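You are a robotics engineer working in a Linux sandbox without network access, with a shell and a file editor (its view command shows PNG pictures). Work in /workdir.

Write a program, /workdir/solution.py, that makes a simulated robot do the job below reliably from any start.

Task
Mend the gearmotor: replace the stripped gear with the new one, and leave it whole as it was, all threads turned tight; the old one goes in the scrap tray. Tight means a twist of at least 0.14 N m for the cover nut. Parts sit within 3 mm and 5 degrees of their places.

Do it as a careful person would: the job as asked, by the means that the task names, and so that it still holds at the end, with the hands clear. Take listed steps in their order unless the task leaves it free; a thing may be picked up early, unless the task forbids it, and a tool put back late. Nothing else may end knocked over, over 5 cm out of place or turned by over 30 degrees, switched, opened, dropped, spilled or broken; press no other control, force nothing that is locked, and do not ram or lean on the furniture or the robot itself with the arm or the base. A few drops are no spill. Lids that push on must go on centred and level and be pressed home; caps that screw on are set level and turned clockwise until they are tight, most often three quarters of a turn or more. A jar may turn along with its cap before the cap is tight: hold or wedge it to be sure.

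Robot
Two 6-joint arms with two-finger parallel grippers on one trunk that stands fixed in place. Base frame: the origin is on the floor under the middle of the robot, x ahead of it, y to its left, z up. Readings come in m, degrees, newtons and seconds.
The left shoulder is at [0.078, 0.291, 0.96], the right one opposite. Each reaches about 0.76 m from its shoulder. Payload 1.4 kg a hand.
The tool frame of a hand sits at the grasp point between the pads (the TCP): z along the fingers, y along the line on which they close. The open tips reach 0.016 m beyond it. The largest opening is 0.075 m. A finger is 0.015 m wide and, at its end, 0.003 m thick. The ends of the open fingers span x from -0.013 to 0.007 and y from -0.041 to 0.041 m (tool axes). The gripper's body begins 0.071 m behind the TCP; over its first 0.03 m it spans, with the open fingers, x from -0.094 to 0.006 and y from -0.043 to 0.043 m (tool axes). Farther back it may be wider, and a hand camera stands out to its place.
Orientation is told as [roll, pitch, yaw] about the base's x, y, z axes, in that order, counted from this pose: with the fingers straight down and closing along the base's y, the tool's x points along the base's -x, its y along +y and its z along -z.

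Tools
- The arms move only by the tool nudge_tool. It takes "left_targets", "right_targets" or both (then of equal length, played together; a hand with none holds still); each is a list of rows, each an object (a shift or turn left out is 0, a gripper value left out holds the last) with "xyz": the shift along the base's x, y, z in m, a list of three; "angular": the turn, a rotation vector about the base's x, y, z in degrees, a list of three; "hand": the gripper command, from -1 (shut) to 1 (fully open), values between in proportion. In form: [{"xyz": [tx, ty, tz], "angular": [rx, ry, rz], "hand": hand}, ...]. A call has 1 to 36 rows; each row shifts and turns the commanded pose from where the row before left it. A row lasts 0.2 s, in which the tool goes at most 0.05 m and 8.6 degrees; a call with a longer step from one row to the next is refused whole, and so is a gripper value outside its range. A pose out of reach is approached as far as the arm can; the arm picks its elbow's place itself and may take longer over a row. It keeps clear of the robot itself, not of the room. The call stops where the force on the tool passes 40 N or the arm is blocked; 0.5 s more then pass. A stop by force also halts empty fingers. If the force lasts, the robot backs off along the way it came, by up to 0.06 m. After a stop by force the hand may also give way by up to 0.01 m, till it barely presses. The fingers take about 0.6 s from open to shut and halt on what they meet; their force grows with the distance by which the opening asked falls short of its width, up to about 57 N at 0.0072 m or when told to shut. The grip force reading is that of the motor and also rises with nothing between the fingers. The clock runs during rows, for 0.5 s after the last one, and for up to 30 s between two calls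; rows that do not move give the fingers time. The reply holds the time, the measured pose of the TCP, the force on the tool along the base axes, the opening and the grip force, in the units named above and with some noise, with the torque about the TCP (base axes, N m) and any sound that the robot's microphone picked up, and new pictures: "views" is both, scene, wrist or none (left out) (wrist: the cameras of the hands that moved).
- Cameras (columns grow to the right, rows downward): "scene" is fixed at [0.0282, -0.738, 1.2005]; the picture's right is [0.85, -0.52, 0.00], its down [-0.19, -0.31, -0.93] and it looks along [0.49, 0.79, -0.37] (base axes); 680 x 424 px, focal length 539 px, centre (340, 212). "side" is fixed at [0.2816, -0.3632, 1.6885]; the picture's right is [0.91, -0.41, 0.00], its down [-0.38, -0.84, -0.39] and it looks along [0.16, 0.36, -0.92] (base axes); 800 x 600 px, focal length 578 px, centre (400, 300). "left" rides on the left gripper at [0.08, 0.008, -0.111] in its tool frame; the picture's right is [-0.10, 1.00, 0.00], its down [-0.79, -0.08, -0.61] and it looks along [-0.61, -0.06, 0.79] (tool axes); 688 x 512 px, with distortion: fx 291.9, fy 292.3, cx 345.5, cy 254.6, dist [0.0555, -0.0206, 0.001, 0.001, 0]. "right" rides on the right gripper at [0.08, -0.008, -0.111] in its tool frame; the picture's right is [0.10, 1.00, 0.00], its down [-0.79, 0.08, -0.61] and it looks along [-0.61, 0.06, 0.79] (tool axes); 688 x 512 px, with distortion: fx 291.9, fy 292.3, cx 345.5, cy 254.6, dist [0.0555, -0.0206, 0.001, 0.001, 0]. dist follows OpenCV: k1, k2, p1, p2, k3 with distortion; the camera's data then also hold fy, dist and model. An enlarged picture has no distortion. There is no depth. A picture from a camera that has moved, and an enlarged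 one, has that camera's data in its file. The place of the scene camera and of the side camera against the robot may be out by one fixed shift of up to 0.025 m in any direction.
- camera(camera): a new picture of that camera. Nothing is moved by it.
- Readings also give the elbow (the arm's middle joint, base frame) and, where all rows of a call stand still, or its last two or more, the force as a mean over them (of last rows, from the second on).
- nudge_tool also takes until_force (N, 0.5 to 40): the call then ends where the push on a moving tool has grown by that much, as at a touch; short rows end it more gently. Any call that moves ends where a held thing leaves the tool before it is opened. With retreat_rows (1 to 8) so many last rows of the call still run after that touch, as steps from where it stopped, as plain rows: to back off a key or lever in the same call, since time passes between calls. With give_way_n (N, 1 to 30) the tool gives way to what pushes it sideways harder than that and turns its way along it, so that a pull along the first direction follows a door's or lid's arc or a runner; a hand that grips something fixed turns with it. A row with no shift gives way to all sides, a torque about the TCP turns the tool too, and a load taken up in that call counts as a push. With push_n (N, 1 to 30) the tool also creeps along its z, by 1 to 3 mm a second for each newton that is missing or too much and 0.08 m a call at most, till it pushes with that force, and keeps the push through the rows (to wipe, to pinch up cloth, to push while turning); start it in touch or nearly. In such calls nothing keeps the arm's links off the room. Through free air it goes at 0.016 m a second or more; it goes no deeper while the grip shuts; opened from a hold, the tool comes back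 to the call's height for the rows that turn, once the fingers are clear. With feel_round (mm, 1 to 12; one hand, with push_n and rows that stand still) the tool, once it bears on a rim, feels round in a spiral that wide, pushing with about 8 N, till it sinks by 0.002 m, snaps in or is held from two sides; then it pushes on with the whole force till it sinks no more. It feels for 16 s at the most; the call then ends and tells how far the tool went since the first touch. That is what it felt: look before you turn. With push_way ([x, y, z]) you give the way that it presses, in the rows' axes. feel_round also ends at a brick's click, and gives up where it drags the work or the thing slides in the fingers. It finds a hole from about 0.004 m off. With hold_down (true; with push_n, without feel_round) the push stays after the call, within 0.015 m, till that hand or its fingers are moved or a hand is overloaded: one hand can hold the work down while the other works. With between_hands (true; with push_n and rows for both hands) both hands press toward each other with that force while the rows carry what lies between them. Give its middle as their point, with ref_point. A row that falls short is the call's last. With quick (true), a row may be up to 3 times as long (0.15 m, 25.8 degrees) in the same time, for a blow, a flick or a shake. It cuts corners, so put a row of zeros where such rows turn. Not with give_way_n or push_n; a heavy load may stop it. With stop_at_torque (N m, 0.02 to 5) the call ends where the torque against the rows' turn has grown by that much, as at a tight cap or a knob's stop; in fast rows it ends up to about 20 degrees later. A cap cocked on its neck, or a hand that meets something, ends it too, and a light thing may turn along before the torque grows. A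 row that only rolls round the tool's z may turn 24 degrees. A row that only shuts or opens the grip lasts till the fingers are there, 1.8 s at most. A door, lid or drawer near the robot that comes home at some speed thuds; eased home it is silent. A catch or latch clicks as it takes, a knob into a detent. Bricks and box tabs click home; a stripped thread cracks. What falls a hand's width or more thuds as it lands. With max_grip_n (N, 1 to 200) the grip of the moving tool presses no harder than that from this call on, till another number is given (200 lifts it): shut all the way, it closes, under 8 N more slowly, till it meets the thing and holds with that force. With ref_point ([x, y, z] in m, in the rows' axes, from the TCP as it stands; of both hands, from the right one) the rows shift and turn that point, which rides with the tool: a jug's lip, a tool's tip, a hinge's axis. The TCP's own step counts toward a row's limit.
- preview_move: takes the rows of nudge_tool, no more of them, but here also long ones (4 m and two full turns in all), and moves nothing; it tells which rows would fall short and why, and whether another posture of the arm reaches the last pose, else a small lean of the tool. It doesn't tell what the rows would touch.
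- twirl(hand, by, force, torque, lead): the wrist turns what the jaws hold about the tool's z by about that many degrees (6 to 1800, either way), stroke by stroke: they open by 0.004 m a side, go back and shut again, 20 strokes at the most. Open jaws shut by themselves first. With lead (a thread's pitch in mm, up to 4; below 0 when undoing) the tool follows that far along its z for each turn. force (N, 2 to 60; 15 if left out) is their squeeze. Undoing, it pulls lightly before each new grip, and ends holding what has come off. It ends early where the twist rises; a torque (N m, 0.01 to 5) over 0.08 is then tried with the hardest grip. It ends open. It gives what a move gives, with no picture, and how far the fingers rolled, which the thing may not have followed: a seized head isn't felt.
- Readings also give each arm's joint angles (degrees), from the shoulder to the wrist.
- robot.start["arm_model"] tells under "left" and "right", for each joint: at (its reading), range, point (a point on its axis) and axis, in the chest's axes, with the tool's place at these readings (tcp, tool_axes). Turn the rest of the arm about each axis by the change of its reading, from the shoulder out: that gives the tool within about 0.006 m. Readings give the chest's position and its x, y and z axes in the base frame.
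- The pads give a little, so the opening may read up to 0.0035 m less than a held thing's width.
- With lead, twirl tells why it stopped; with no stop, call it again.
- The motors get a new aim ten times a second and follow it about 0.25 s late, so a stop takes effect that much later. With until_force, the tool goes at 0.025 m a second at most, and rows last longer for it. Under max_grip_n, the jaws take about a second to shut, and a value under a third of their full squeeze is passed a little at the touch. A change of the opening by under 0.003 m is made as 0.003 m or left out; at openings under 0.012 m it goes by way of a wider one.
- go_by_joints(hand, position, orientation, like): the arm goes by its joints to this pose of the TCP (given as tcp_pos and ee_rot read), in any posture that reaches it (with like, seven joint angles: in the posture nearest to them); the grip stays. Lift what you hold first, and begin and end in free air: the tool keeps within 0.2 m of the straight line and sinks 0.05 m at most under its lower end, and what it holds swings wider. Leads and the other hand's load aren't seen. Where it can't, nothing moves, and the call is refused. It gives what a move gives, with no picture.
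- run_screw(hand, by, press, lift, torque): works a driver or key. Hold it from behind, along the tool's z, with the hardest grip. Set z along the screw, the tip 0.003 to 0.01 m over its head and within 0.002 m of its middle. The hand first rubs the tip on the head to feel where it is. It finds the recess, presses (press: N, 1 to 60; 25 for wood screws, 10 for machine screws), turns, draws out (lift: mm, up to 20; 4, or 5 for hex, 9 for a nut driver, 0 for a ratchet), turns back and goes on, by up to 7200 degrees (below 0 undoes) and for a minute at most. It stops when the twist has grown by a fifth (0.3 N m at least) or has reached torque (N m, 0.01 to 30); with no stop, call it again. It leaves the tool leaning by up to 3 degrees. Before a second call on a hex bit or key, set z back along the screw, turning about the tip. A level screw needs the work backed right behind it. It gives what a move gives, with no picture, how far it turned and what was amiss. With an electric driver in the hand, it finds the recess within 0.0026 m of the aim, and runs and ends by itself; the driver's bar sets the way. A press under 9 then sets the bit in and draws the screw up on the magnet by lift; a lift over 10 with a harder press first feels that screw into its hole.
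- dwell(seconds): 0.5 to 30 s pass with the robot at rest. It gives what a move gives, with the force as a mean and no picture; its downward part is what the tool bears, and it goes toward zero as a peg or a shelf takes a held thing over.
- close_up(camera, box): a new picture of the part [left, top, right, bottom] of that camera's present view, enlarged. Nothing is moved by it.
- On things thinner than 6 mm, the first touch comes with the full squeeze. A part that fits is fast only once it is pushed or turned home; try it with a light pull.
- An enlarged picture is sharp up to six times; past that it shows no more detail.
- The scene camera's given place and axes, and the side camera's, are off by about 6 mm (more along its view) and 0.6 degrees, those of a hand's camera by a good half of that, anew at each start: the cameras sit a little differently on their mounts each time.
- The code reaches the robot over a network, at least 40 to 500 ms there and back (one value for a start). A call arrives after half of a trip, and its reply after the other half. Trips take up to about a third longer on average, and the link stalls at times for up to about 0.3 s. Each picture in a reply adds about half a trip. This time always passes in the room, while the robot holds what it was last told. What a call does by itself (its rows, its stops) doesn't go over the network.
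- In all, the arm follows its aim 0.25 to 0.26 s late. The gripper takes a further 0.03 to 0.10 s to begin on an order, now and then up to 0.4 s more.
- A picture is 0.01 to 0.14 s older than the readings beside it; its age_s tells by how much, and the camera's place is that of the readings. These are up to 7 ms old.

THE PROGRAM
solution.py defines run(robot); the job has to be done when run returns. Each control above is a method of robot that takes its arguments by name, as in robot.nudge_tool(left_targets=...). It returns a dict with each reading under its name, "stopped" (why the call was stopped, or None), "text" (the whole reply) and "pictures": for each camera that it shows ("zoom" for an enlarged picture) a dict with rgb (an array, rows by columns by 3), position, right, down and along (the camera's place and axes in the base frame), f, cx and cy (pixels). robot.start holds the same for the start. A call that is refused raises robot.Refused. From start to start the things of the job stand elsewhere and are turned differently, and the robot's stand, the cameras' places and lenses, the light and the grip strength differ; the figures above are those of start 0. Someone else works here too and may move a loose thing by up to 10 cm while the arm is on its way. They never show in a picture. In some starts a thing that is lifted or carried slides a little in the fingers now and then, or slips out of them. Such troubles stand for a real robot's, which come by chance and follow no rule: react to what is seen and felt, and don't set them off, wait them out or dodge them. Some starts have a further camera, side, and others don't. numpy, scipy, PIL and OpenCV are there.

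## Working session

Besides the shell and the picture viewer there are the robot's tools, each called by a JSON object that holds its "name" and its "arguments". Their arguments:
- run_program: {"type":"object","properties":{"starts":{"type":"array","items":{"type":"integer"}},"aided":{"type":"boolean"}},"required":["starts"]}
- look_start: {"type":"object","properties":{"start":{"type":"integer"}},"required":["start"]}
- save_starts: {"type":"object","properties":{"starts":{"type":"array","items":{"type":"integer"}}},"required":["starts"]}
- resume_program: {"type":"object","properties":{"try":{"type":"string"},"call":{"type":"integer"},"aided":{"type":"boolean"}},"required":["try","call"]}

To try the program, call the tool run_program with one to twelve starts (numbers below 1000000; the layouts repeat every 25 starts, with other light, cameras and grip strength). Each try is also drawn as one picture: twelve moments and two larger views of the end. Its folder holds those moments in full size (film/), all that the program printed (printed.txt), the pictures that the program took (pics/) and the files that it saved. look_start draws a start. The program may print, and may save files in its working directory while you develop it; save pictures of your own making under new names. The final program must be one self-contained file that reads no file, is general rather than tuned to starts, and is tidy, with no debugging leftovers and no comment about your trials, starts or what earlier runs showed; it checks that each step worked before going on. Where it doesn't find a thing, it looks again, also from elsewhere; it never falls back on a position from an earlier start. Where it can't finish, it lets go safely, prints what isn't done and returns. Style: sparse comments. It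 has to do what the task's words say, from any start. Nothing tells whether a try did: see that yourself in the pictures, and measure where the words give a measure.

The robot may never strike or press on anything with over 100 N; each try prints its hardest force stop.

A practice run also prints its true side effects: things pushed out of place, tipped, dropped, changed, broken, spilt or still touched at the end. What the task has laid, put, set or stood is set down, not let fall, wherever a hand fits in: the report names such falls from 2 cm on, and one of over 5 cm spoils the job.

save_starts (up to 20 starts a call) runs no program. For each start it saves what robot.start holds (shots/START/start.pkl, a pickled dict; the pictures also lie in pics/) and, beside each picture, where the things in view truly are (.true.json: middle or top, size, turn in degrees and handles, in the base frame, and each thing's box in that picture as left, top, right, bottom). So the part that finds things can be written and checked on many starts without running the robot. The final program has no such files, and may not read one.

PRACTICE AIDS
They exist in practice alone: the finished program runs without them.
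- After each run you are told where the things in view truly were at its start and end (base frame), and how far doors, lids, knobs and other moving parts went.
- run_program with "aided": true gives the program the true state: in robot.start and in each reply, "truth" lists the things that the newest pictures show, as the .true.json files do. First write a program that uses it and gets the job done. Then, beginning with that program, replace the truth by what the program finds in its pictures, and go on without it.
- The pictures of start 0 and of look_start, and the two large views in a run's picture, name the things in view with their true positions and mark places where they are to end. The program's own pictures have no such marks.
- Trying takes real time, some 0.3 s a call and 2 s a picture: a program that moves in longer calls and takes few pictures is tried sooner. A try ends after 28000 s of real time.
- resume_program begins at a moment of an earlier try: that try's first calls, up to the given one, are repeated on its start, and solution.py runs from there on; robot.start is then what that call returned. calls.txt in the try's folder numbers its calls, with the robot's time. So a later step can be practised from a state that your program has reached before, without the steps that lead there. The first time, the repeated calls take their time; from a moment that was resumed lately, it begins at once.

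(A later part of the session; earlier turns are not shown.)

{"name": "run_program", "arguments": {"starts": [20,23,16,6]}}

```text
start 20: the program ran to its end; ended at 238 s after 111 calls; force stops 0; side effects: none; picture: runs/010_start20/film.png
truly, at the start (base frame, m): new gear middle [0.387, -0.011, 0.747], turned -34.0 degrees; black gear middle [0.41, 0.211, 0.807], turned -90.0 degrees; blue gear middle [0.41, 0.185, 0.814], turned -90.0 degrees; gold gear middle [0.41, 0.158, 0.821], turned -90.0 degrees; output gear middle [0.41, 0.129, 0.839], turned -90.0 degrees; gear cover plate middle [0.41, 0.18, 0.841], turned -90.0 degrees; cover nut middle [0.41, 0.278, 0.845], turned -90.0 degrees; cover nut middle [0.41, 0.082, 0.845], turned -90.0 degrees; stripped gear middle [0.41, 0.237, 0.8], turned -90.0 degrees; scrap tray top [0.41, -0.2, 0.744], turned -90.0 degrees; scrap tray middle [0.41, -0.2, 0.757], turned -90.0 degrees; leaflet middle [0.66, 0.161, 0.873], turned -99.0 degrees
truly, at the end (base frame, m): new gear middle [0.387, -0.011, 0.747], turned -34.0 degrees; black gear middle [0.41, 0.211, 0.807], turned -90.0 degrees; blue gear middle [0.41, 0.185, 0.814], turned -90.0 degrees; gold gear middle [0.41, 0.158, 0.821], turned -90.0 degrees; output gear middle [0.41, 0.129, 0.839], turned -90.0 degrees; gear cover plate middle [0.41, 0.18, 0.841], turned -90.0 degrees; cover nut middle [0.409, 0.347, 0.746], turned -53.0 degrees; cover nut middle [0.338, 0.03, 0.746], turned -57.0 degrees; stripped gear middle [0.41, 0.237, 0.8], turned -90.0 degrees; scrap tray top [0.41, -0.2, 0.744], turned -90.0 degrees; scrap tray middle [0.41, -0.2, 0.757], turned -90.0 degrees; leaflet middle [0.66, 0.161, 0.873],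 turned -99.0 degrees
0.22 -0.04  0.13]
   fix left True 0.92 maha 4.1 dtool [ 1.19  1.11 -2.22] [ 0.2   0.07 -0.19]
   fix left True 0.85 maha 3.7 dtool [-1.26 -0.94  0.91] [-0.28  0.25  0.3 ]
   fix left True 0.87 maha 4.2 dtool [ 0.43  0.2  -1.78] [-0.05 -0.07 -0.2 ]
  165.9 left stroke 0 0.5 up -0.2 tips [ 99.82  -1.41 103.82] w 18.6 F [-0.3  0.  -3.3] T [-0.12 -0.28 -0.05] 
  172.8 left stroke 1 1.0 up -0.1 tips [ 99.89  -1.14 104.42] w 18.9 F [ 1.3 -0.6 -2.5] T [-0.05 -0.29 -0.06] 
  179.6 left stroke 2 1.6 up 0.4 tips [ 98.54  -1.39 105.44] w 18.3 F [-1.7  1.4 -2.9] T [-0.12 -0.23 -0.04] 
  186.2 left stroke 3 2.1 up -0.1 tips [ 99.87  -1.09 105.53] w 18.6 F [-0.7  0.2 -2.2] T [-0.1  -0.3  -0.06] 
  193.0 left stroke 4 2.6 up 0.2 tips [ 98.66  -0.95 106.34] w 18.6 F [-1.2  1.3 -3. ] T [-0.13 -0.24 -0.02] 
  199.9 left stroke 5 3.1 up 1.5 tips [ 97.16  -0.17 108.17] w 18.3 F [ 3.1 -2.  -2.8] T [ 0.02 -0.06 -0.01] 
  206.5 left stroke 6 3.7 up 1.2 tips [ 98.2   -0.77 108.37] w 18.9 F [ 2.4 -1.5 -3. ] T [-0.05 -0.01 -0.02] 
  213.3 left stroke 7 4.2 up 1.2 tips [ 98.62  -0.9  108.86] w 18.3 F [ 1.2 -0.6 -2.8] T [-0.06 -0.11 -0.02] 
  220.0 left stroke 8 4.7 up 1.5 tips [ 97.18  -1.25 109.66] w 18.6 F [ 0.5  0.6 -3.9] T [-0.03 -0.25 -0.09] 
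  226.8 left stroke 9 5.2 up 7.2 tips [ 98.48  -2.   115.92] w 18.6 F [-1.4  1.1 -1. ] T [-0.01 -0.04 -0.01] 
  227.9 left lifted 8 tips [ 97.82  -3.85 124.01] w 18.6 F [ 0.1  0.  -0.6] T [-0.02 -0.01 -0.02] 
  229.1 left lifted 16 tips [ 97.78  -3.38 133.25] w 18.6 F [ 0.9 -0.2 -0.5] T [-0.04  0.    0.02] 
  230.3 left lifted 28 tips [ 96.94  -3.79 143.27] w 18.6 F [-0.2 -0.4 -0.3] T [ 0.02  0.   -0.02] 
   fix left True 0.88 maha 0.6 dtool [0.31 0.22 0.4 ] [-0.11 -0.04 -0.02]
   follow: stopped in row 30 (left hand): the held thing left the tool; the commanded pose is now the measured one False ['time: 238.4', "left joints allow a turn about the tool's z of: [120.0, -120.0]", 'stopped in row 30 (left hand): the held thing left the tool; the commanded pose is now the measured one']
Traceback (most recent call last):
  File "/workdir/dev/exp5.py", line 22, in run
    h.set_down(arm,T,pitch); print('real',time.time()-t0)
    ~~~~~~~~~~^^^^^^^^^^^^^
  File "/workdir/dev/job.py", line 157, in set_down
    self.travel(arm, shifted(H, 45 * Z))
    ~~~~~~~~~~~^^^^^^^^^^^^^^^^^^^^^^^^^
  File "/workdir/dev/job.py", line 47, in travel
    raise Trouble(f'the {arm.side} arm was stopped on its way')
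arm.Trouble: the left arm was stopped on its way

start 23: the program ran to its end; ended at 522 s after 338 calls; force stops 0; side effects: none; picture: runs/010_start23/film.png
truly, at the start (base frame, m): new gear middle [0.45, -0.101, 0.752], turned 2.0 degrees; black gear middle [0.51, 0.061, 0.807], turned -90.0 degrees; blue gear middle [0.51, 0.035, 0.814], turned -90.0 degrees; gold gear middle [0.51, 0.008, 0.821], turned -90.0 degrees; output gear middle [0.51, -0.021, 0.839], turned -90.0 degrees; gear cover plate middle [0.51, 0.03, 0.841], turned -90.0 degrees; cover nut middle [0.51, 0.128, 0.845], turned -90.0 degrees; cover nut middle [0.51, -0.068, 0.845], turned -90.0 degrees; stripped gear middle [0.51, 0.087, 0.8], turned -90.0 degrees; scrap tray top [0.51, -0.35, 0.744], turned -90.0 degrees; scrap tray middle [0.51, -0.35, 0.757], turned -90.0 degrees
truly, at the end (base frame, m): new gear middle [0.45, -0.101, 0.752], turned 2.0 degrees; black gear middle [0.447, 0.179, 0.747], turned -34.0 degrees; blue gear middle [0.366, 0.096, 0.747], turned -89.0 degrees; gold gear middle [0.371, 0.033, 0.747], turned -91.0 degrees; output gear middle [0.371, -0.029, 0.758], turned -95.0 degrees; gear cover plate middle [0.431, 0.035, 0.748], turned -90.0 degrees; cover nut middle [0.513, 0.205, 0.746], turned -166.0 degrees; cover nut middle [0.506, -0.145, 0.746], turned -55.0 degrees; stripped gear middle [0.381, 0.156, 0.747], turned -28.0 degrees; scrap tray top [0.51, -0.35, 0.744], turned -90.0 degrees; leaflet middle [0.72, -0.094, 0.873], turned -95.0 degrees; scrap tray middle [0.51, -0.35, 0.757], turned -90.0 degrees
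0.5 F [ 0.   0.3 -1.2] T [ 0.02 -0.03  0.04] 
  463.9 left lifted 16 tips [-30.97   0.05  84.13] w 10.5 F [-0.4 -0.1  0.1] T [-0.06  0.02 -0.01] 
  465.2 left lifted 28 tips [-31.75  -0.22  95.72] w 10.5 F [-0.6  1.2 -0.5] T [0.03 0.   0.  ] 
   fix left True 0.92 maha 1.6 dtool [-0.42  0.91  0.58] [0.18 0.01 0.14]
   fix left True 0.81 maha 1.7 dtool [-0.23 -1.42  0.95] [-0.26 -0.03 -0.17]
  474.3 left over bench tips [-151.2   -73.59   10.54] w 10.5 F [-0.6  0.6  0.1] T [-0.05  0.    0.06] 
  475.4 left down 2 foot 2.6 tips [-150.54  -69.36   10.21] w 10.5 F [ 0.6 -0.5  0.3] T [-0.03  0.05  0.03] 
  476.5 left down -1 foot 2.8 tips [-149.2   -68.69   10.36] w 10.5 F [-0.1  0.3  0.1] T [ 0.    0.01 -0.01] 
  477.8 left down -4 foot 0.7 tips [-150.19  -68.31    8.25] w 10.3 F [-1.  -0.2  6. ] T [-0.06  0.06 -0.01] 
   fix left True 0.8 maha 0.6 dtool [-0.25  0.37 -0.52] [0.05 0.08 0.11]
real 1182.295688867569
   choose stripped gear [(np.float64(1.09), 'l', 0), (np.float64(1.4), 'l', 10), (np.float64(1.76), 'l', 20), (np.float64(1.59), 'l', 30), (-9.0, 'r', 0), (-9.0, 'r', 10), (-9.0, 'r', 20), (np.float64(0.26), 'r', 30)]
   fix left True 0.9 maha 2.6 dtool [1.18 1.9  0.19] [ 0.18 -0.2   0.15]
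   fix left True 0.91 maha 1.1 dtool [ 0.38 -0.28 -0.74] [-0.15 -0.03 -0.07]
  496.1 left at stripped gear tips [-57.38  -0.44  60.65] w 25.4 F [ 1.6 -0.6 -0.3] T [ 0.   -0.05  0.04] 
  497.4 left gripped tips [-57.65   0.71  60.85] w 10.5 F [1.3 0.1 0.8] T [ 0.01 -0.02  0.02] 
   fix left True 0.9 maha 1.1 dtool [-0.49 -0.79 -0.41] [-0.06  0.07 -0.1 ]
  497.4 left gripped tips [-56.84   0.2   60.44] w 10.5 F [1.3 0.1 0.8] T [ 0.01 -0.02  0.02] 
  499.6 left lifted 8 tips [-57.61   0.56  67.83] w 10.5 F [-0.4  0.3 -0.5] T [ 0.02 -0.01 -0.02] 
  500.9 left lifted 16 tips [-57.33   1.14  77.2 ] w 10.5 F [-0.1  0.5 -0.4] T [-0.02 -0.04 -0.03] 
  502.2 left lifted 28 tips [-56.3    1.21  89.8 ] w 10.5 F [-1.3  0.8 -1.1] T [-0.03 -0.01 -0.01] 
   fix left True 0.91 maha 1.0 dtool [-0.64  0.15 -0.04] [0.06 0.05 0.03]
   fix left True 0.8 maha 2.4 dtool [-0.   -0.96  0.52] [-0.22 -0.1  -0.15]
  511.3 left over bench tips [-126.37 -131.03   13.2 ] w 10.5 F [-0.6  0.1 -0.1] T [-0.01 -0.03  0.01] 
  512.4 left down 2 foot 0.7 tips [-126.   -131.69    8.1 ] w 10.5 F [ 0.2 -0.2  3.6] T [-0.03  0.   -0.01] 
   fix left True 0.82 maha 1.4 dtool [-0.01  0.16 -0.48] [ 0.04 -0.01  0.05]
real 1279.0053853988647
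   fix left True 0.8 maha 0.8 dtool [0.07 1.12 0.16] [ 0.2  -0.04  0.11]

start 16: the program ran to its end; ended at 343 s after 259 calls; force stops 5, the hardest at 109 N; side effects: none; picture: runs/010_start16/film.png
truly, at the start (base frame, m): new gear middle [0.472, -0.338, 0.751], turned 100.0 degrees; black gear middle [0.51, -0.211, 0.807], turned -135.0 degrees; blue gear middle [0.491, -0.23, 0.814], turned -135.0 degrees; gold gear middle [0.472, -0.249, 0.821], turned -135.0 degrees; output gear middle [0.452, -0.27, 0.839], turned -135.0 degrees; gear cover plate middle [0.488, -0.233, 0.841], turned -135.0 degrees; cover nut middle [0.557, -0.164, 0.845], turned -135.0 degrees; cover nut middle [0.419, -0.303, 0.845], turned -135.0 degrees; stripped gear middle [0.528, -0.193, 0.8], turned -135.0 degrees; scrap tray top [0.219, -0.502, 0.744], turned -135.0 degrees; scrap tray middle [0.219, -0.502, 0.757], turned -135.0 degrees; leaflet middle [0.649, -0.478, 0.873], turned -149.0 degrees
truly, at the end (base frame, m): new gear middle [0.472, -0.338, 0.751], turned 100.0 degrees; black gear middle [0.51, -0.211, 0.807], turned -135.0 degrees; blue gear middle [0.491, -0.23, 0.814], turned -135.0 degrees; gold gear middle [0.472, -0.249, 0.821], turned -135.0 degrees; output gear middle [0.452, -0.269, 0.839], turned -133.0 degrees; gear cover plate middle [0.488, -0.233, 0.844], turned -135.0 degrees; cover nut middle [0.557, -0.164, 0.846], turned 3.0 degrees; cover nut middle [0.366, -0.355, 0.746], turned 75.0 degrees; stripped gear middle [0.528, -0.193, 0.8], turned -135.0 degrees; scrap tray top [0.219, -0.502, 0.744], turned -135.0 degrees; leaflet middle [0.649, -0.478, 0.873], turned -149.0 degrees; scrap tray middle [0.219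, -0.502, 0.757], turned -135.0 degrees
ed in row 3 (right hand): the force on the tool passed its limit at 40 N (the readings are from after the stop); the commanded pose is now the measured one']
   fix right False 0.58 maha 14.2 dtool [0. 0. 0.] [0. 0. 0.]
   follow: None True ['time: 333.0', "right joints allow a turn about the tool's z of: [130.0, -110.0]", 'stops so far: 5, the hardest at 109 N']
   follow: None True ['time: 334.2', "right joints allow a turn about the tool's z of: [130.0, -110.0]", 'stops so far: 5, the hardest at 109 N']
  334.2 right at blue gear tips [-3.91 -1.91 89.85] w 25.2 F [-1.6  0.2 30.3] T [-0.25  0.02 -0.02] 
  335.3 right gripped tips [-4.   -0.52 89.12] w 15.9 F [-1.9 -0.9 29.9] T [ 0.14 -0.25  1.1 ] 
   fix right True 0.67 maha 18.7 dtool [1.4  3.07 0.25] [-0.3  -0.68  0.4 ]
  335.3 right gripped tips [-7.25 -1.45 89.38] w 15.9 F [-1.9 -0.9 29.9] T [ 0.14 -0.25  1.1 ] 
   follow: None True ['time: 336.9', "right joints allow a turn about the tool's z of: [130.0, -110.0]", 'stops so far: 5, the hardest at 109 N']
  336.9 right lifted 8 tips [-9.31  0.45 96.12] w 12.9 F [-3.3 -1.1 20.8] T [ 0.08 -0.19  1.06] 
  338.0 right lifted 16 tips [-9.68  0.05 98.69] w 14.1 F [-2.3 -0.2 11.9] T [ 0.13 -0.39  1.36] 
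   follow: None True ['time: 339.6', "right joints allow a turn about the tool's z of: [130.0, -110.0]", 'stops so far: 5, the hardest at 109 N']
  339.6 right lifted 28 tips [ -9.31   0.39 100.32] w 14.1 F [-0.2 -0.2  6.6] T [ 0.09 -0.3   1.45] 
   follow: None True ['time: 341.4', "right joints allow a turn about the tool's z of: [120.0, -120.0]", 'stops so far: 5, the hardest at 109 N']
   fix right True 0.74 maha 27.5 dtool [-0.33  1.2  -5.52] [-0.48  0.21  0.06]
   follow: None True ['time: 342.9', 'right hand out of reach, approached as far as the arm can: row 3 (row 3: joint 4 at its end (1 is at the shoulder); short by 0.008 m and 0.0 degrees)', "right joints allow a turn about the tool's z of: [120.0, -110.0]", 'stops so far: 5, the hardest at 109 N']
Traceback (most recent call last):
  File "/workdir/dev/exp5.py", line 26, in run
    h.take(arm,g,pitch); h.set_down(arm,T,pitch); print('real',time.time()-t0)
                         ~~~~~~~~~~^^^^^^^^^^^^^
  File "/workdir/dev/job.py", line 157, in set_down
    self.travel(arm, shifted(H, 45 * Z))
    ~~~~~~~~~~~^^^^^^^^^^^^^^^^^^^^^^^^^
  File "/workdir/dev/job.py", line 47, in travel
    raise Trouble(f'the {arm.side} arm was stopped on its way')
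arm.Trouble: the right arm was stopped on its way

start 6: the program ran to its end; ended at 571 s after 314 calls; force stops 0; side effects: none; picture: runs/010_start6/film.png
truly, at the start (base frame, m): new gear middle [0.582, 0.218, 0.747], turned -110.0 degrees; black gear middle [0.51, 0.261, 0.807], turned -90.0 degrees; blue gear middle [0.51, 0.235, 0.814], turned -90.0 degrees; gold gear middle [0.51, 0.208, 0.821], turned -90.0 degrees; output gear middle [0.51, 0.179, 0.839], turned -90.0 degrees; gear cover plate middle [0.51, 0.23, 0.841], turned -90.0 degrees; cover nut middle [0.51, 0.328, 0.845], turned -90.0 degrees; cover nut middle [0.51, 0.132, 0.845], turned -90.0 degrees; stripped gear middle [0.51, 0.287, 0.8], turned -90.0 degrees; scrap tray top [0.51, -0.15, 0.744], turned -90.0 degrees; scrap tray middle [0.51, -0.15, 0.757], turned -90.0 degrees
truly, at the end (base frame, m): new gear middle [0.582, 0.218, 0.747], turned -110.0 degrees; black gear middle [0.515, 0.408, 0.747], turned -28.0 degrees; blue gear middle [0.358, 0.329, 0.747], turned -151.0 degrees; gold gear middle [0.357, 0.256, 0.747], turned -90.0 degrees; output gear middle [0.368, 0.182, 0.758], turned -90.0 degrees; gear cover plate middle [0.426, 0.232, 0.748], turned 90.0 degrees; cover nut middle [0.466, 0.398, 0.746], turned -92.0 degrees; cover nut middle [0.461, 0.063, 0.746], turned 1.0 degrees; stripped gear middle [0.412, 0.388, 0.747], turned -44.0 degrees; scrap tray top [0.51, -0.15, 0.744], turned -90.0 degrees; leaflet middle [0.749, 0.213, 0.873], turned -86.0 degrees; scrap tray middle [0.51, -0.15, 0.757], turned -90.0 degrees
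  -0.05  0.03]
   fix left False 0.55 maha 5.7 dtool [0. 0. 0.] [0. 0. 0.]
  504.3 left over bench tips [-179.26    4.27   13.51] w 10.5 F [ 0.   0.3 -0.2] T [-0.03  0.    0.  ] 
  505.6 left down 2 foot 1.9 tips [-180.4     4.8     8.29] w 10.5 F [ 0.1 -0.1  0.3] T [ 0.04  0.03 -0.01] 
  507.0 left down -1 foot 0.8 tips [-179.08    5.14    7.15] w 10.5 F [1.4 0.  3.2] T [ 0.    0.04 -0.02] 
   fix left False 0.53 maha 9.2 dtool [0. 0. 0.] [0. 0. 0.]
real 1238.8567521572113
   choose stripped gear [(np.float64(1.72), 'l', 0), (np.float64(1.9), 'l', 10), (np.float64(1.8), 'l', 20), (np.float64(1.59), 'l', 30), (-9.0, 'r', 0), (-9.0, 'r', 10), (-9.0, 'r', 20), (-9.0, 'r', 30)]
   fix left True 0.81 maha 2.1 dtool [-0.7   0.62  1.87] [ 0.05 -0.01 -0.03]
   fix left True 0.87 maha 4.4 dtool [ 0.96 -0.24 -2.01] [-0.09 -0.06  0.13]
  524.2 left at stripped gear tips [-57.33  -0.62  59.53] w 25.5 F [ 0.  -0.3  0.6] T [-0.04  0.02 -0.01] 
  525.7 left gripped tips [-57.91  -0.82  59.21] w 10.5 F [ 0.5  0.3 -0.2] T [-0.02 -0.01 -0.02] 
   fix left True 0.86 maha 0.6 dtool [0.37 0.1  0.11] [ 0.   -0.01 -0.08]
  525.7 left gripped tips [-58.    -0.44  59.32] w 10.5 F [ 0.5  0.3 -0.2] T [-0.02 -0.01 -0.02] 
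  528.7 left lifted 8 tips [-58.3   -0.71  64.78] w 10.5 F [-0.2  0.4 -0.8] T [-0.03 -0.02 -0.03] 
  530.1 left lifted 16 tips [-57.78  -0.73  73.54] w 10.5 F [ 0.7  0.5 -0.1] T [0.02 0.01 0.  ] 
  531.9 left lifted 28 tips [-58.68  -0.74  85.46] w 10.5 F [-0.4  0.  -0.3] T [ 0.01 -0.01  0.  ] 
   fix left True 0.85 maha 4.3 dtool [-0.86 -0.96  0.96] [ 0.08 -0.03 -0.05]
   fix left True 0.68 maha 9.5 dtool [-2.54 -1.42 -0.16] [-0.67  0.42  0.46]
  542.4 left over bench tips [-158.03 -102.63   14.5 ] w 10.5 F [1.2 0.8 0. ] T [-0.02  0.04  0.01] 
  543.8 left down 2 foot 1.6 tips [-156.89 -103.52    7.87] w 10.5 F [ 0.1 -0.3  0.2] T [ 0.03  0.   -0.01] 
  545.2 left down -1 foot 0.2 tips [-157.49 -103.51    6.5 ] w 10.5 F [-1.4  0.2  1.7] T [ 0.    0.07 -0.01] 
  546.4 left down -4 foot -0.0 tips [-157.39 -103.51    6.3 ] w 10.5 F [-1.3  0.2  3.7] T [-0.03  0.09 -0.03] 
   fix left True 0.69 maha 2.8 dtool [-0.32 -0.8  -0.65] [-0.13  0.09  0.18]
real 1349.2301216125488
   fix left True 0.8 maha 12.3 dtool [2.42 1.45 0.47] [ 0.63 -0.37 -0.65]
   fix left True 0.76 maha 8.3 dtool [-0.32 -1.54 -1.14] [ 0.29  0.03 -0.22]
   fix left True 0.83 maha 7.1 dtool [0.07 1.36 0.93] [-0.06 -0.23  0.26]
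   fix left True 0.87 maha 13.3 dtool [-0.64 -3.05  1.05] [-0.23  0.3  -0.31]
```

```bash
cd /workdir; ls; ls dev runs | head -80; wc -l dev/*.py
```

```text
dev
pics
runs
shots
solution.py
start0
dev:
__pycache__
arm.py
ba0.py
cal1.py
cal2.py
cal_f.py
cal_f2.py
cal_f3.py
dbg.py
exp1.py
exp2.py
exp3.py
exp4.py
exp5.py
geo.py
job.py
kin.py
mont.py
old
parts.py
refine.py
scene.py
t_cal.py
t_f.py
t_find.py
t_fric.py
t_kin.py
t_look.py
t_plan.py
t_s.py
t_s2.py
t_s3.py
use.sh

runs:
003_start20
004_start20
005_start20
006_start20
007_start20
008_start0
008_start13
008_start16
008_start17
008_start18
008_start19
008_start2
008_start23
008_start24
008_start5
008_start6
008_start9
009_start20
010_start16
010_start20
010_start23
010_start6
  213 dev/arm.py
   34 dev/ba0.py
   49 dev/cal1.py
   16 dev/cal2.py
   49 dev/cal_f.py
   41 dev/cal_f2.py
   40 dev/cal_f3.py
   15 dev/dbg.py
   37 dev/exp1.py
   29 dev/exp2.py
   18 dev/exp3.py
   23 dev/exp4.py
   31 dev/exp5.py
  358 dev/geo.py
  250 dev/job.py
   54 dev/kin.py
   16 dev/mont.py
   85 dev/parts.py
   36 dev/refine.py
  125 dev/scene.py
   14 dev/t_cal.py
   10 dev/t_f.py
   33 dev/t_find.py
   12 dev/t_fric.py
   24 dev/t_kin.py
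    8 dev/t_look.py
   21 dev/t_plan.py
    8 dev/t_s.py
   20 dev/t_s2.py
   13 dev/t_s3.py
 1682 total
```

```bash
cd /workdir; cat dev/geo.py
```

```text
"""Mend the gearmotor. Lengths are in mm and angles in degrees unless they go to the robot."""
import itertools

import cv2
import numpy as np
from scipy.ndimage import gaussian_filter1d
from scipy.optimize import least_squares
from scipy.spatial import ConvexHull
from scipy.spatial.transform import Rotation

# ---------------------------------------------------------------- geometry

X, Y, Z = np.eye(3)
DOWN = np.diag([-1.0, 1.0, -1.0])
norm = np.linalg.norm


def unit(v):
    return v / np.maximum(norm(v, axis=-1, keepdims=True), 1e-12)


def rot(vector):
    return cv2.Rodrigues(np.radians(np.asarray(vector, float)))[0]


def turn_of(R):
    return Rotation.from_matrix(R).as_rotvec(degrees=True)


def pose(p=(0, 0, 0), R=np.eye(3)):
    T = np.eye(4)
    T[:3, :3], T[:3, 3] = R, p
    return T


def inv(T):
    return pose(-T[:3, :3].T @ T[:3, 3], T[:3, :3].T)


def apply(T, points):
    return np.asarray(points, float) @ T[:3, :3].T + T[:3, 3]


def shifted(T, by):
    return pose(T[:3, 3] + by, T[:3, :3])


def twist(d):
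    return pose(d[:3], rot(d[3:]))


def untwist(T):
    return np.r_[T[:3, 3], turn_of(T[:3, :3])]


def pose_spread(spread, pivot):
    """The covariance of a twist about the origin, given that of a twist about a pivot."""
    move = np.eye(6)
    move[:3, 3:] = np.radians(np.cross(np.eye(3), pivot))
    return move @ spread @ move.T


def angle_between(a, b):
    return np.degrees(np.arccos(np.clip(unit(a) @ unit(b), -1, 1)))


def swing(a, b):
    """The shortest rotation that takes direction a to direction b."""
    axis = np.cross(a, b)
    if norm(axis) < 1e-9:
        axis = np.cross(a, X if abs(a[0]) < 0.9 else Y)
    return rot(unit(axis) * angle_between(a, b))


def on_level(eye, rays, height):
    """Where rays of a camera meet a level plane."""
    rays = rays @ eye[:3, :3].T
    return eye[:3, 3] + rays * (height - eye[2, 3]) / np.minimum(rays[..., 2:], -0.05)


def yaw_of(direction):
    return np.degrees(np.arctan2(direction[1], direction[0]))


def wrap(angle):
    return (angle + 180) % 360 - 180


class Hull:
    """A convex solid. Creases are tracked only where it is marked as sharp."""

    def __init__(self, points, stuff, sharp=False, tracked=True):
        self.points, self.stuff, self.sharp, self.tracked = np.array(points, float), stuff, sharp, tracked
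        hull = ConvexHull(self.points)
        self.planes, face = np.unique(hull.equations.round(5) + 0.0, axis=0, return_inverse=True)
        face = face.ravel()
        self.edges = np.array([(*np.delete(hull.simplices[i], k), face[i], face[j])
                               for i, near in enumerate(hull.neighbors) for k, j in enumerate(near) if face[i] < face[j]])
        self.centre = (self.points.min(0) + self.points.max(0)) / 2
        self.reach = norm(self.points - self.centre, axis=1).max()

    def distance(self, points):
        return (points @ self.planes[:, :3].T + self.planes[:, 3]).max(-1)

    def hit(self, eye, rays):
        rate = rays @ self.planes[:, :3].T
        t = -(self.planes[:, :3] @ eye + self.planes[:, 3]) / np.where(np.abs(rate) < 1e-12, 1e-12, rate)
        enter = np.where(rate < 0, t, -np.inf).max(1)
        leave = np.where(rate >= 0, t, np.inf).min(1)
        return np.where((enter < leave) & (enter > 0), enter, np.inf)

    def rim(self):
        ends = self.points[self.edges[:, :2]]
        return np.vstack([self.points] + [line_samples(a, b, 4.0)[0] for a, b in ends])

    def outline(self, eye, step):
        facing = self.planes[:, :3] @ eye + self.planes[:, 3] > 0
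        for a, b, f, g in self.edges:
            if facing[f] != facing[g] or (self.sharp and facing[f]):
                yield line_samples(self.points[a], self.points[b], step) + (facing[f] == facing[g],)


class Round:
    """An upright cylinder."""

    def __init__(self, u, v, radius, low, high, stuff, tracked=True):
        self.xy, self.radius, self.low, self.high = np.array([u, v], float), radius, low, high
        self.stuff, self.tracked = stuff, tracked
        self.centre = np.array([u, v, (low + high) / 2])
        self.reach = np.hypot(radius, (high - low) / 2)

    def distance(self, points):
        out = norm(points[..., :2] - self.xy, axis=-1) - self.radius
        up = np.maximum(self.low - points[..., 2], points[..., 2] - self.high)
        return np.minimum(np.maximum(out, up), 0) + np.hypot(np.maximum(out, 0), np.maximum(up, 0))

    def hit(self, eye, rays):
        o = eye[:2] - self.xy
        a, b = (rays[:, :2] ** 2).sum(1) + 1e-12, rays[:, :2] @ o
        square = b * b - a * (o @ o - self.radius ** 2)
        root = np.sqrt(np.maximum(square, 0))
        caps = (np.array([[self.low], [self.high]]) - eye[2]) / np.where(np.abs(rays[:, 2]) < 1e-12, 1e-12, rays[:, 2])
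        enter, leave = np.maximum((-b - root) / a, caps.min(0)), np.minimum((-b + root) / a, caps.max(0))
        return np.where((square > 0) & (enter < leave) & (enter > 0), enter, np.inf)

    def rim(self):
        a = np.linspace(0, 2 * np.pi, int(2 * self.radius) + 4, endpoint=False)
        return np.c_[self.xy + self.radius * np.c_[np.cos(a), np.sin(a)], np.full(len(a), self.high)]

    def outline(self, eye, step):
        o = eye[:2] - self.xy
        count = max(10, int(2 * np.pi * self.radius / step))
        a = (np.arange(count) + 0.5) * 2 * np.pi / count
        out = np.c_[np.cos(a), np.sin(a)]
        side = out @ o > self.radius
        for z, cap in ((self.high, eye[2] > self.high), (self.low, eye[2] < self.low)):
            ring = np.c_[self.xy + self.radius * out, np.full(count, z)]
            along = np.c_[-out[:, 1], out[:, 0], np.zeros(count)]
            yield ring[side != cap], along[side != cap], False
            if cap:
                yield ring[side], along[side], True
        if norm(o) > self.radius:
            for sign in (-1, 1):
                a = np.arctan2(o[1], o[0]) + sign * np.arccos(self.radius / norm(o))
                xy = self.xy + self.radius * np.array([np.cos(a), np.sin(a)])
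                yield line_samples(np.r_[xy, self.low], np.r_[xy, self.high], step) + (False,)


def line_samples(a, b, step):
    count = int(norm(b - a) / step)
    share = (np.arange(count)[:, None] + 0.5) / max(count, 1)
    return a + share * (b - a), np.tile(unit(b - a), (count, 1))


def block(us, vs, zs, stuff, chamfer=0.0, tracked=True):
    corners = np.array(list(itertools.product(us, vs, zs)), float)
    inward = np.sign(corners.mean(0) - corners)
    if chamfer:
        corners = np.vstack([corners + chamfer * inward * (1 - axis) for axis in np.eye(3)])
    return Hull(corners, stuff, sharp=not chamfer, tracked=tracked)


def cast(bodies, eye, rays):
    """Distance to, and stuff of, the first solid that each unit ray meets. A body is (solids, pose)."""
    depth, stuff = np.full(len(rays), np.inf), np.full(len(rays), MAT)
    for solids, T in bodies:
        o, d = apply(inv(T), eye), rays @ T[:3, :3]
        for solid in solids:
            to = solid.centre - o
            near = np.flatnonzero(to @ to - (d @ to) ** 2 < solid.reach ** 2)
            if len(near):
                t = solid.hit(o, d[near])
                first = t < depth[near]
                depth[near[first]], stuff[near[first]] = t[first], solid.stuff
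    return depth, stuff


# ---------------------------------------------------------------- pictures

MAT, STEEL, BLUE, BRASS, BLACK, BROWN, WHITE, RED, HIDDEN = range(9)
# Red-green and blue-yellow chroma and darkness of each stuff.
LOOKS = np.array([[-0.26, 0.0, 0], [-0.01, 0.0, 0], [-0.18, 0.40, 0], [0.06, -0.32, 0], [0.0, 0.0, 0.25],
                  [0.13, -0.20, 0], [0.0, -0.02, 0], [0.70, -0.35, 0], [0.0, 0.0, 0.25]])
MAT_COLOUR = np.array([47.0, 100.0, 77.0])


class View:
    """A picture without distortion, with its camera's pose as the robot reads it."""

    def __init__(self, picture, gain=1.0):
        self.rgb = np.ascontiguousarray(picture['rgb'])
        self.f, self.c = float(picture['f']), np.array([picture['cx'], picture['cy']], float) - 0.5
        self.size = np.array(self.rgb.shape[1::-1])
        if picture.get('dist') is not None:
            K = np.array([[self.f, 0, self.c[0]], [0, picture['fy'], self.c[1]], [0, 0, 1]])
            self.f *= 1.045
            flat = np.array([[self.f, 0, self.c[0]], [0, self.f, self.c[1]], [0, 0, 1]])
            self.rgb = cv2.undistort(self.rgb, K, np.array(picture['dist'], float), None, flat)
        axes = np.array([picture['right'], picture['down'], picture['along']], float).T
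        self.T = pose(1000 * np.array(picture['position']), Rotation.from_matrix(axes).as_matrix())
        self.gain, self.image = gain, (self.rgb * gain).astype(np.float32)

    def balance(self):
        """Even out brightness and colour cast by the green mat, if enough of it shows."""
        mat = self.mat()
        if mat.mean() > 0.08:
            gain = MAT_COLOUR / np.median(self.image[mat], 0)
            self.gain, self.image = self.gain * gain, (self.image * gain).astype(np.float32)

    def mat(self):
        tint = looks(cv2.blur(self.image, (3, 3)))
        return (tint[..., 0] < -0.115) & (np.abs(tint[..., 1]) < 0.1)

    def project(self, points):
        return self.f * points[..., :2] / np.maximum(points[..., 2:], 1.0) + self.c

    def rays(self, pixels):
        pixels = np.asarray(pixels, float)
        return unit(np.concatenate([(pixels - self.c) / self.f, np.ones(pixels.shape[:-1] + (1,))], -1))

    def inside(self, pixels, margin=0):
        return ((pixels >= margin) & (pixels <= self.size - 1 - margin)).all(-1)

    def sample(self, pixels, image=None):
        pixels = pixels.astype(np.float32)
        return cv2.remap(self.image if image is None else image, pixels[..., 0], pixels[..., 1], cv2.INTER_LINEAR,
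                         borderMode=cv2.BORDER_REPLICATE)


def looks(rgb):
    total = rgb.sum(-1) + 12
    r, g, b = np.moveaxis(rgb, -1, 0) / total
    return np.stack([r - g, b - (r + g) / 2, -0.17 * np.log(total)], -1)


class Edges:
    """The visible edges of a body in a view, with the picture's colours across each of them."""

    def __init__(self, view, solids, T, others, spacing, span, creases=True):
        eye = inv(T)[:3, 3]
        step = spacing * max(60.0, min(s.distance(eye) for s in solids)) / view.f
        pieces = [(p, d, np.full(len(p), crease)) for s in solids if s.tracked
                  for p, d, crease in s.outline(eye, step) if creases or not crease]
        points, along, crease = (np.concatenate(column) for column in zip(*pieces))
        seen = apply(T, points)
        pixel = view.project(seen)
        tangent = unit(view.project(apply(T, points + 0.1 * along)) - pixel)
        normal = tangent[:, ::-1] * [1, -1]
        keep = np.flatnonzero(view.inside(pixel, 4) & (seen[:, 2] > 20))
        bodies = [(solids, T)] + others(T)
        aside = np.array([0, -1, 1, -3, 3])[:, None, None] * max(1.5, view.f / 400)
        depth, stuff = cast(bodies, np.zeros(3), view.rays(pixel[keep] + aside * normal[keep]).reshape(-1, 3))
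        depth, stuff = depth.reshape(5, -1), stuff.reshape(5, -1)
        good = (depth[0] > norm(seen[keep], axis=1) - 0.5) & (stuff != HIDDEN).all(0)
        keep = keep[good]
        self.view, self.points, self.pixel, self.normal = view, points[keep], pixel[keep], normal[keep]
        self.sides, self.crease = stuff[1:3, good], crease[keep]
        self.offsets = np.arange(-span, span + 0.01, 0.5 if span < 10 else 1.0)
        self.colours = np.zeros((0, len(self.offsets), 3))
        if len(keep):
            across = self.pixel[:, None] + self.offsets[:, None] * self.normal[:, None]
            self.colours = np.mean([view.sample(across + k * tangent[keep, None]) for k in (-1.5, 0, 1.5)], 0)

    def offset(self, T):
        return ((self.view.project(apply(T, self.points)) - self.pixel) * self.normal).sum(1)

    def rates(self, T):
        """Pixels across each edge per unit of a twist in the body's frame."""
        seen = apply(T, self.points)
        lean = (self.normal * seen[:, :2]).sum(1) / seen[:, 2]
        pull = (np.c_[self.normal, -lean] * self.view.f / seen[:, 2:]) @ T[:3, :3]
        return np.c_[pull, np.radians(np.cross(self.points, pull))]

    def strength(self):
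        """How much each offset looks like the expected edge (0..1), and the place of the peak near it."""
        per_pixel = 1 / (self.offsets[1] - self.offsets[0])
        slope = norm(gaussian_filter1d(self.colours, 0.7 * per_pixel, axis=1, order=1, mode='nearest'), axis=2)
        left, right = np.roll(slope, 1, 1), np.roll(slope, -1, 1)
        peak = (slope > left) & (slope >= right)
        peak[:, [0, -1]] = False
        place = self.offsets + 0.5 * (right - left) / np.maximum(2 * slope - left - right, 1e-6) / per_pixel
        change = 3.6 * per_pixel * gaussian_filter1d(looks(self.colours), 1.3 * per_pixel, axis=1, order=1, mode='nearest')
        expected = LOOKS[self.sides[1]] - LOOKS[self.sides[0]]
        size = norm(expected, axis=1)
        match = np.einsum('ijk,ik->ij', change, expected) / np.maximum(size, 0.1)[:, None] ** 2
        contrast = np.clip(slope * per_pixel / (0.07 * self.colours.mean(2) + 3), 0, 1)
        typed = np.clip(1.6 * match, 0, 1) * np.sqrt(contrast)
        return peak * np.where(size[:, None] > 0.1, typed, 0.5 * contrast), np.where(peak, place, self.offsets)


def search(edges, T, spread, rng):
    """The twist within the spread (a covariance) that lays most edges onto edges in the picture."""
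    strength, _ = edges.strength()
    rates, rows = edges.rates(T), np.arange(len(strength))
    root = np.linalg.cholesky(spread + 1e-9 * np.eye(6))
    rates = (rates @ root).astype(np.float32)
    best, width = np.zeros((1, 6)), 1.0
    reach = np.sqrt((rates ** 2).sum(1)).mean()
    for blur in np.geomspace(max(1.5, 0.35 * reach), 1.0, 6):
        score = np.log(0.15 + np.minimum(1, 2.5 * blur * gaussian_filter1d(strength, blur, axis=1, mode='constant')))
        tries = np.vstack([best, best[rng.integers(len(best), size=1200)] + width * rng.standard_normal((1200, 6))])
        column = np.clip(np.rint(tries.astype(np.float32) @ rates.T - edges.offsets[0]), 0, len(edges.offsets) - 1)
        total = score[rows, column.astype(int)].mean(1) - 0.004 * (tries ** 2).sum(1)
        best, width = tries[np.argsort(-total)[:25]], min(0.6 * width, 1.2 * blur / reach)
    return root @ best[0]


def settle(edges, T, prior, spread, scales):
    """Refine the body's pose in the camera; returns it, its information and the share of edges that were met."""
    data = [(e, *e.strength()) for e in edges if len(e.points)]
    info, met = np.linalg.inv(spread + 1e-9 * np.eye(6)), 0.0
    for scale in scales:
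        info = np.linalg.inv(spread + 1e-9 * np.eye(6))
        pull, hits = -info @ untwist(inv(prior) @ T), [np.zeros(1)]
        for e, strength, place in data:
            miss = place - e.offset(T)[:, None]
            vote = strength * np.exp(-0.5 * (miss / scale) ** 2)
            rows, best = np.arange(len(vote)), vote.argmax(1)
            e.miss, e.weight = miss[rows, best], vote[rows, best] / (0.1 + vote.sum(1))
            rates = e.rates(T)
            info = info + rates.T @ (rates * e.weight[:, None]) / 4
            pull = pull + rates.T @ (e.weight * e.miss) / 4
            hits.append(vote[rows, best] > 0.15)
        T, met = T @ twist(np.linalg.solve(info, pull)), np.concatenate(hits).mean()
    return T, info, met


def track(views, solids, prior, spread, others=lambda T: [], rough=True):
    """Fit a body to views from one camera pose. Given its pose, others() lists the bodies round it."""
    T, view = prior, views[0]
    if rough:
        edges = Edges(view, solids, T, others, 9, 45, creases=False)
        if len(edges.points) < 12:
            return prior, np.linalg.inv(spread + 1e-9 * np.eye(6)), 0.0
        T = T @ twist(search(edges, T, spread, np.random.default_rng(0)))
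        T, _, _ = settle([Edges(view, solids, T, others, 6, 9)], T, prior, spread, [3, 3, 2, 2, 1.5, 1.5])
    T, _, _ = settle([Edges(v, solids, T, others, 5, 7) for v in views], T, prior, spread, [2.5, 2, 1.5, 1.2, 1, 1])
    return settle([Edges(v, solids, T, others, 4, 4) for v in views], T, prior, spread, [1, 0.8, 0.8, 0.8])
```

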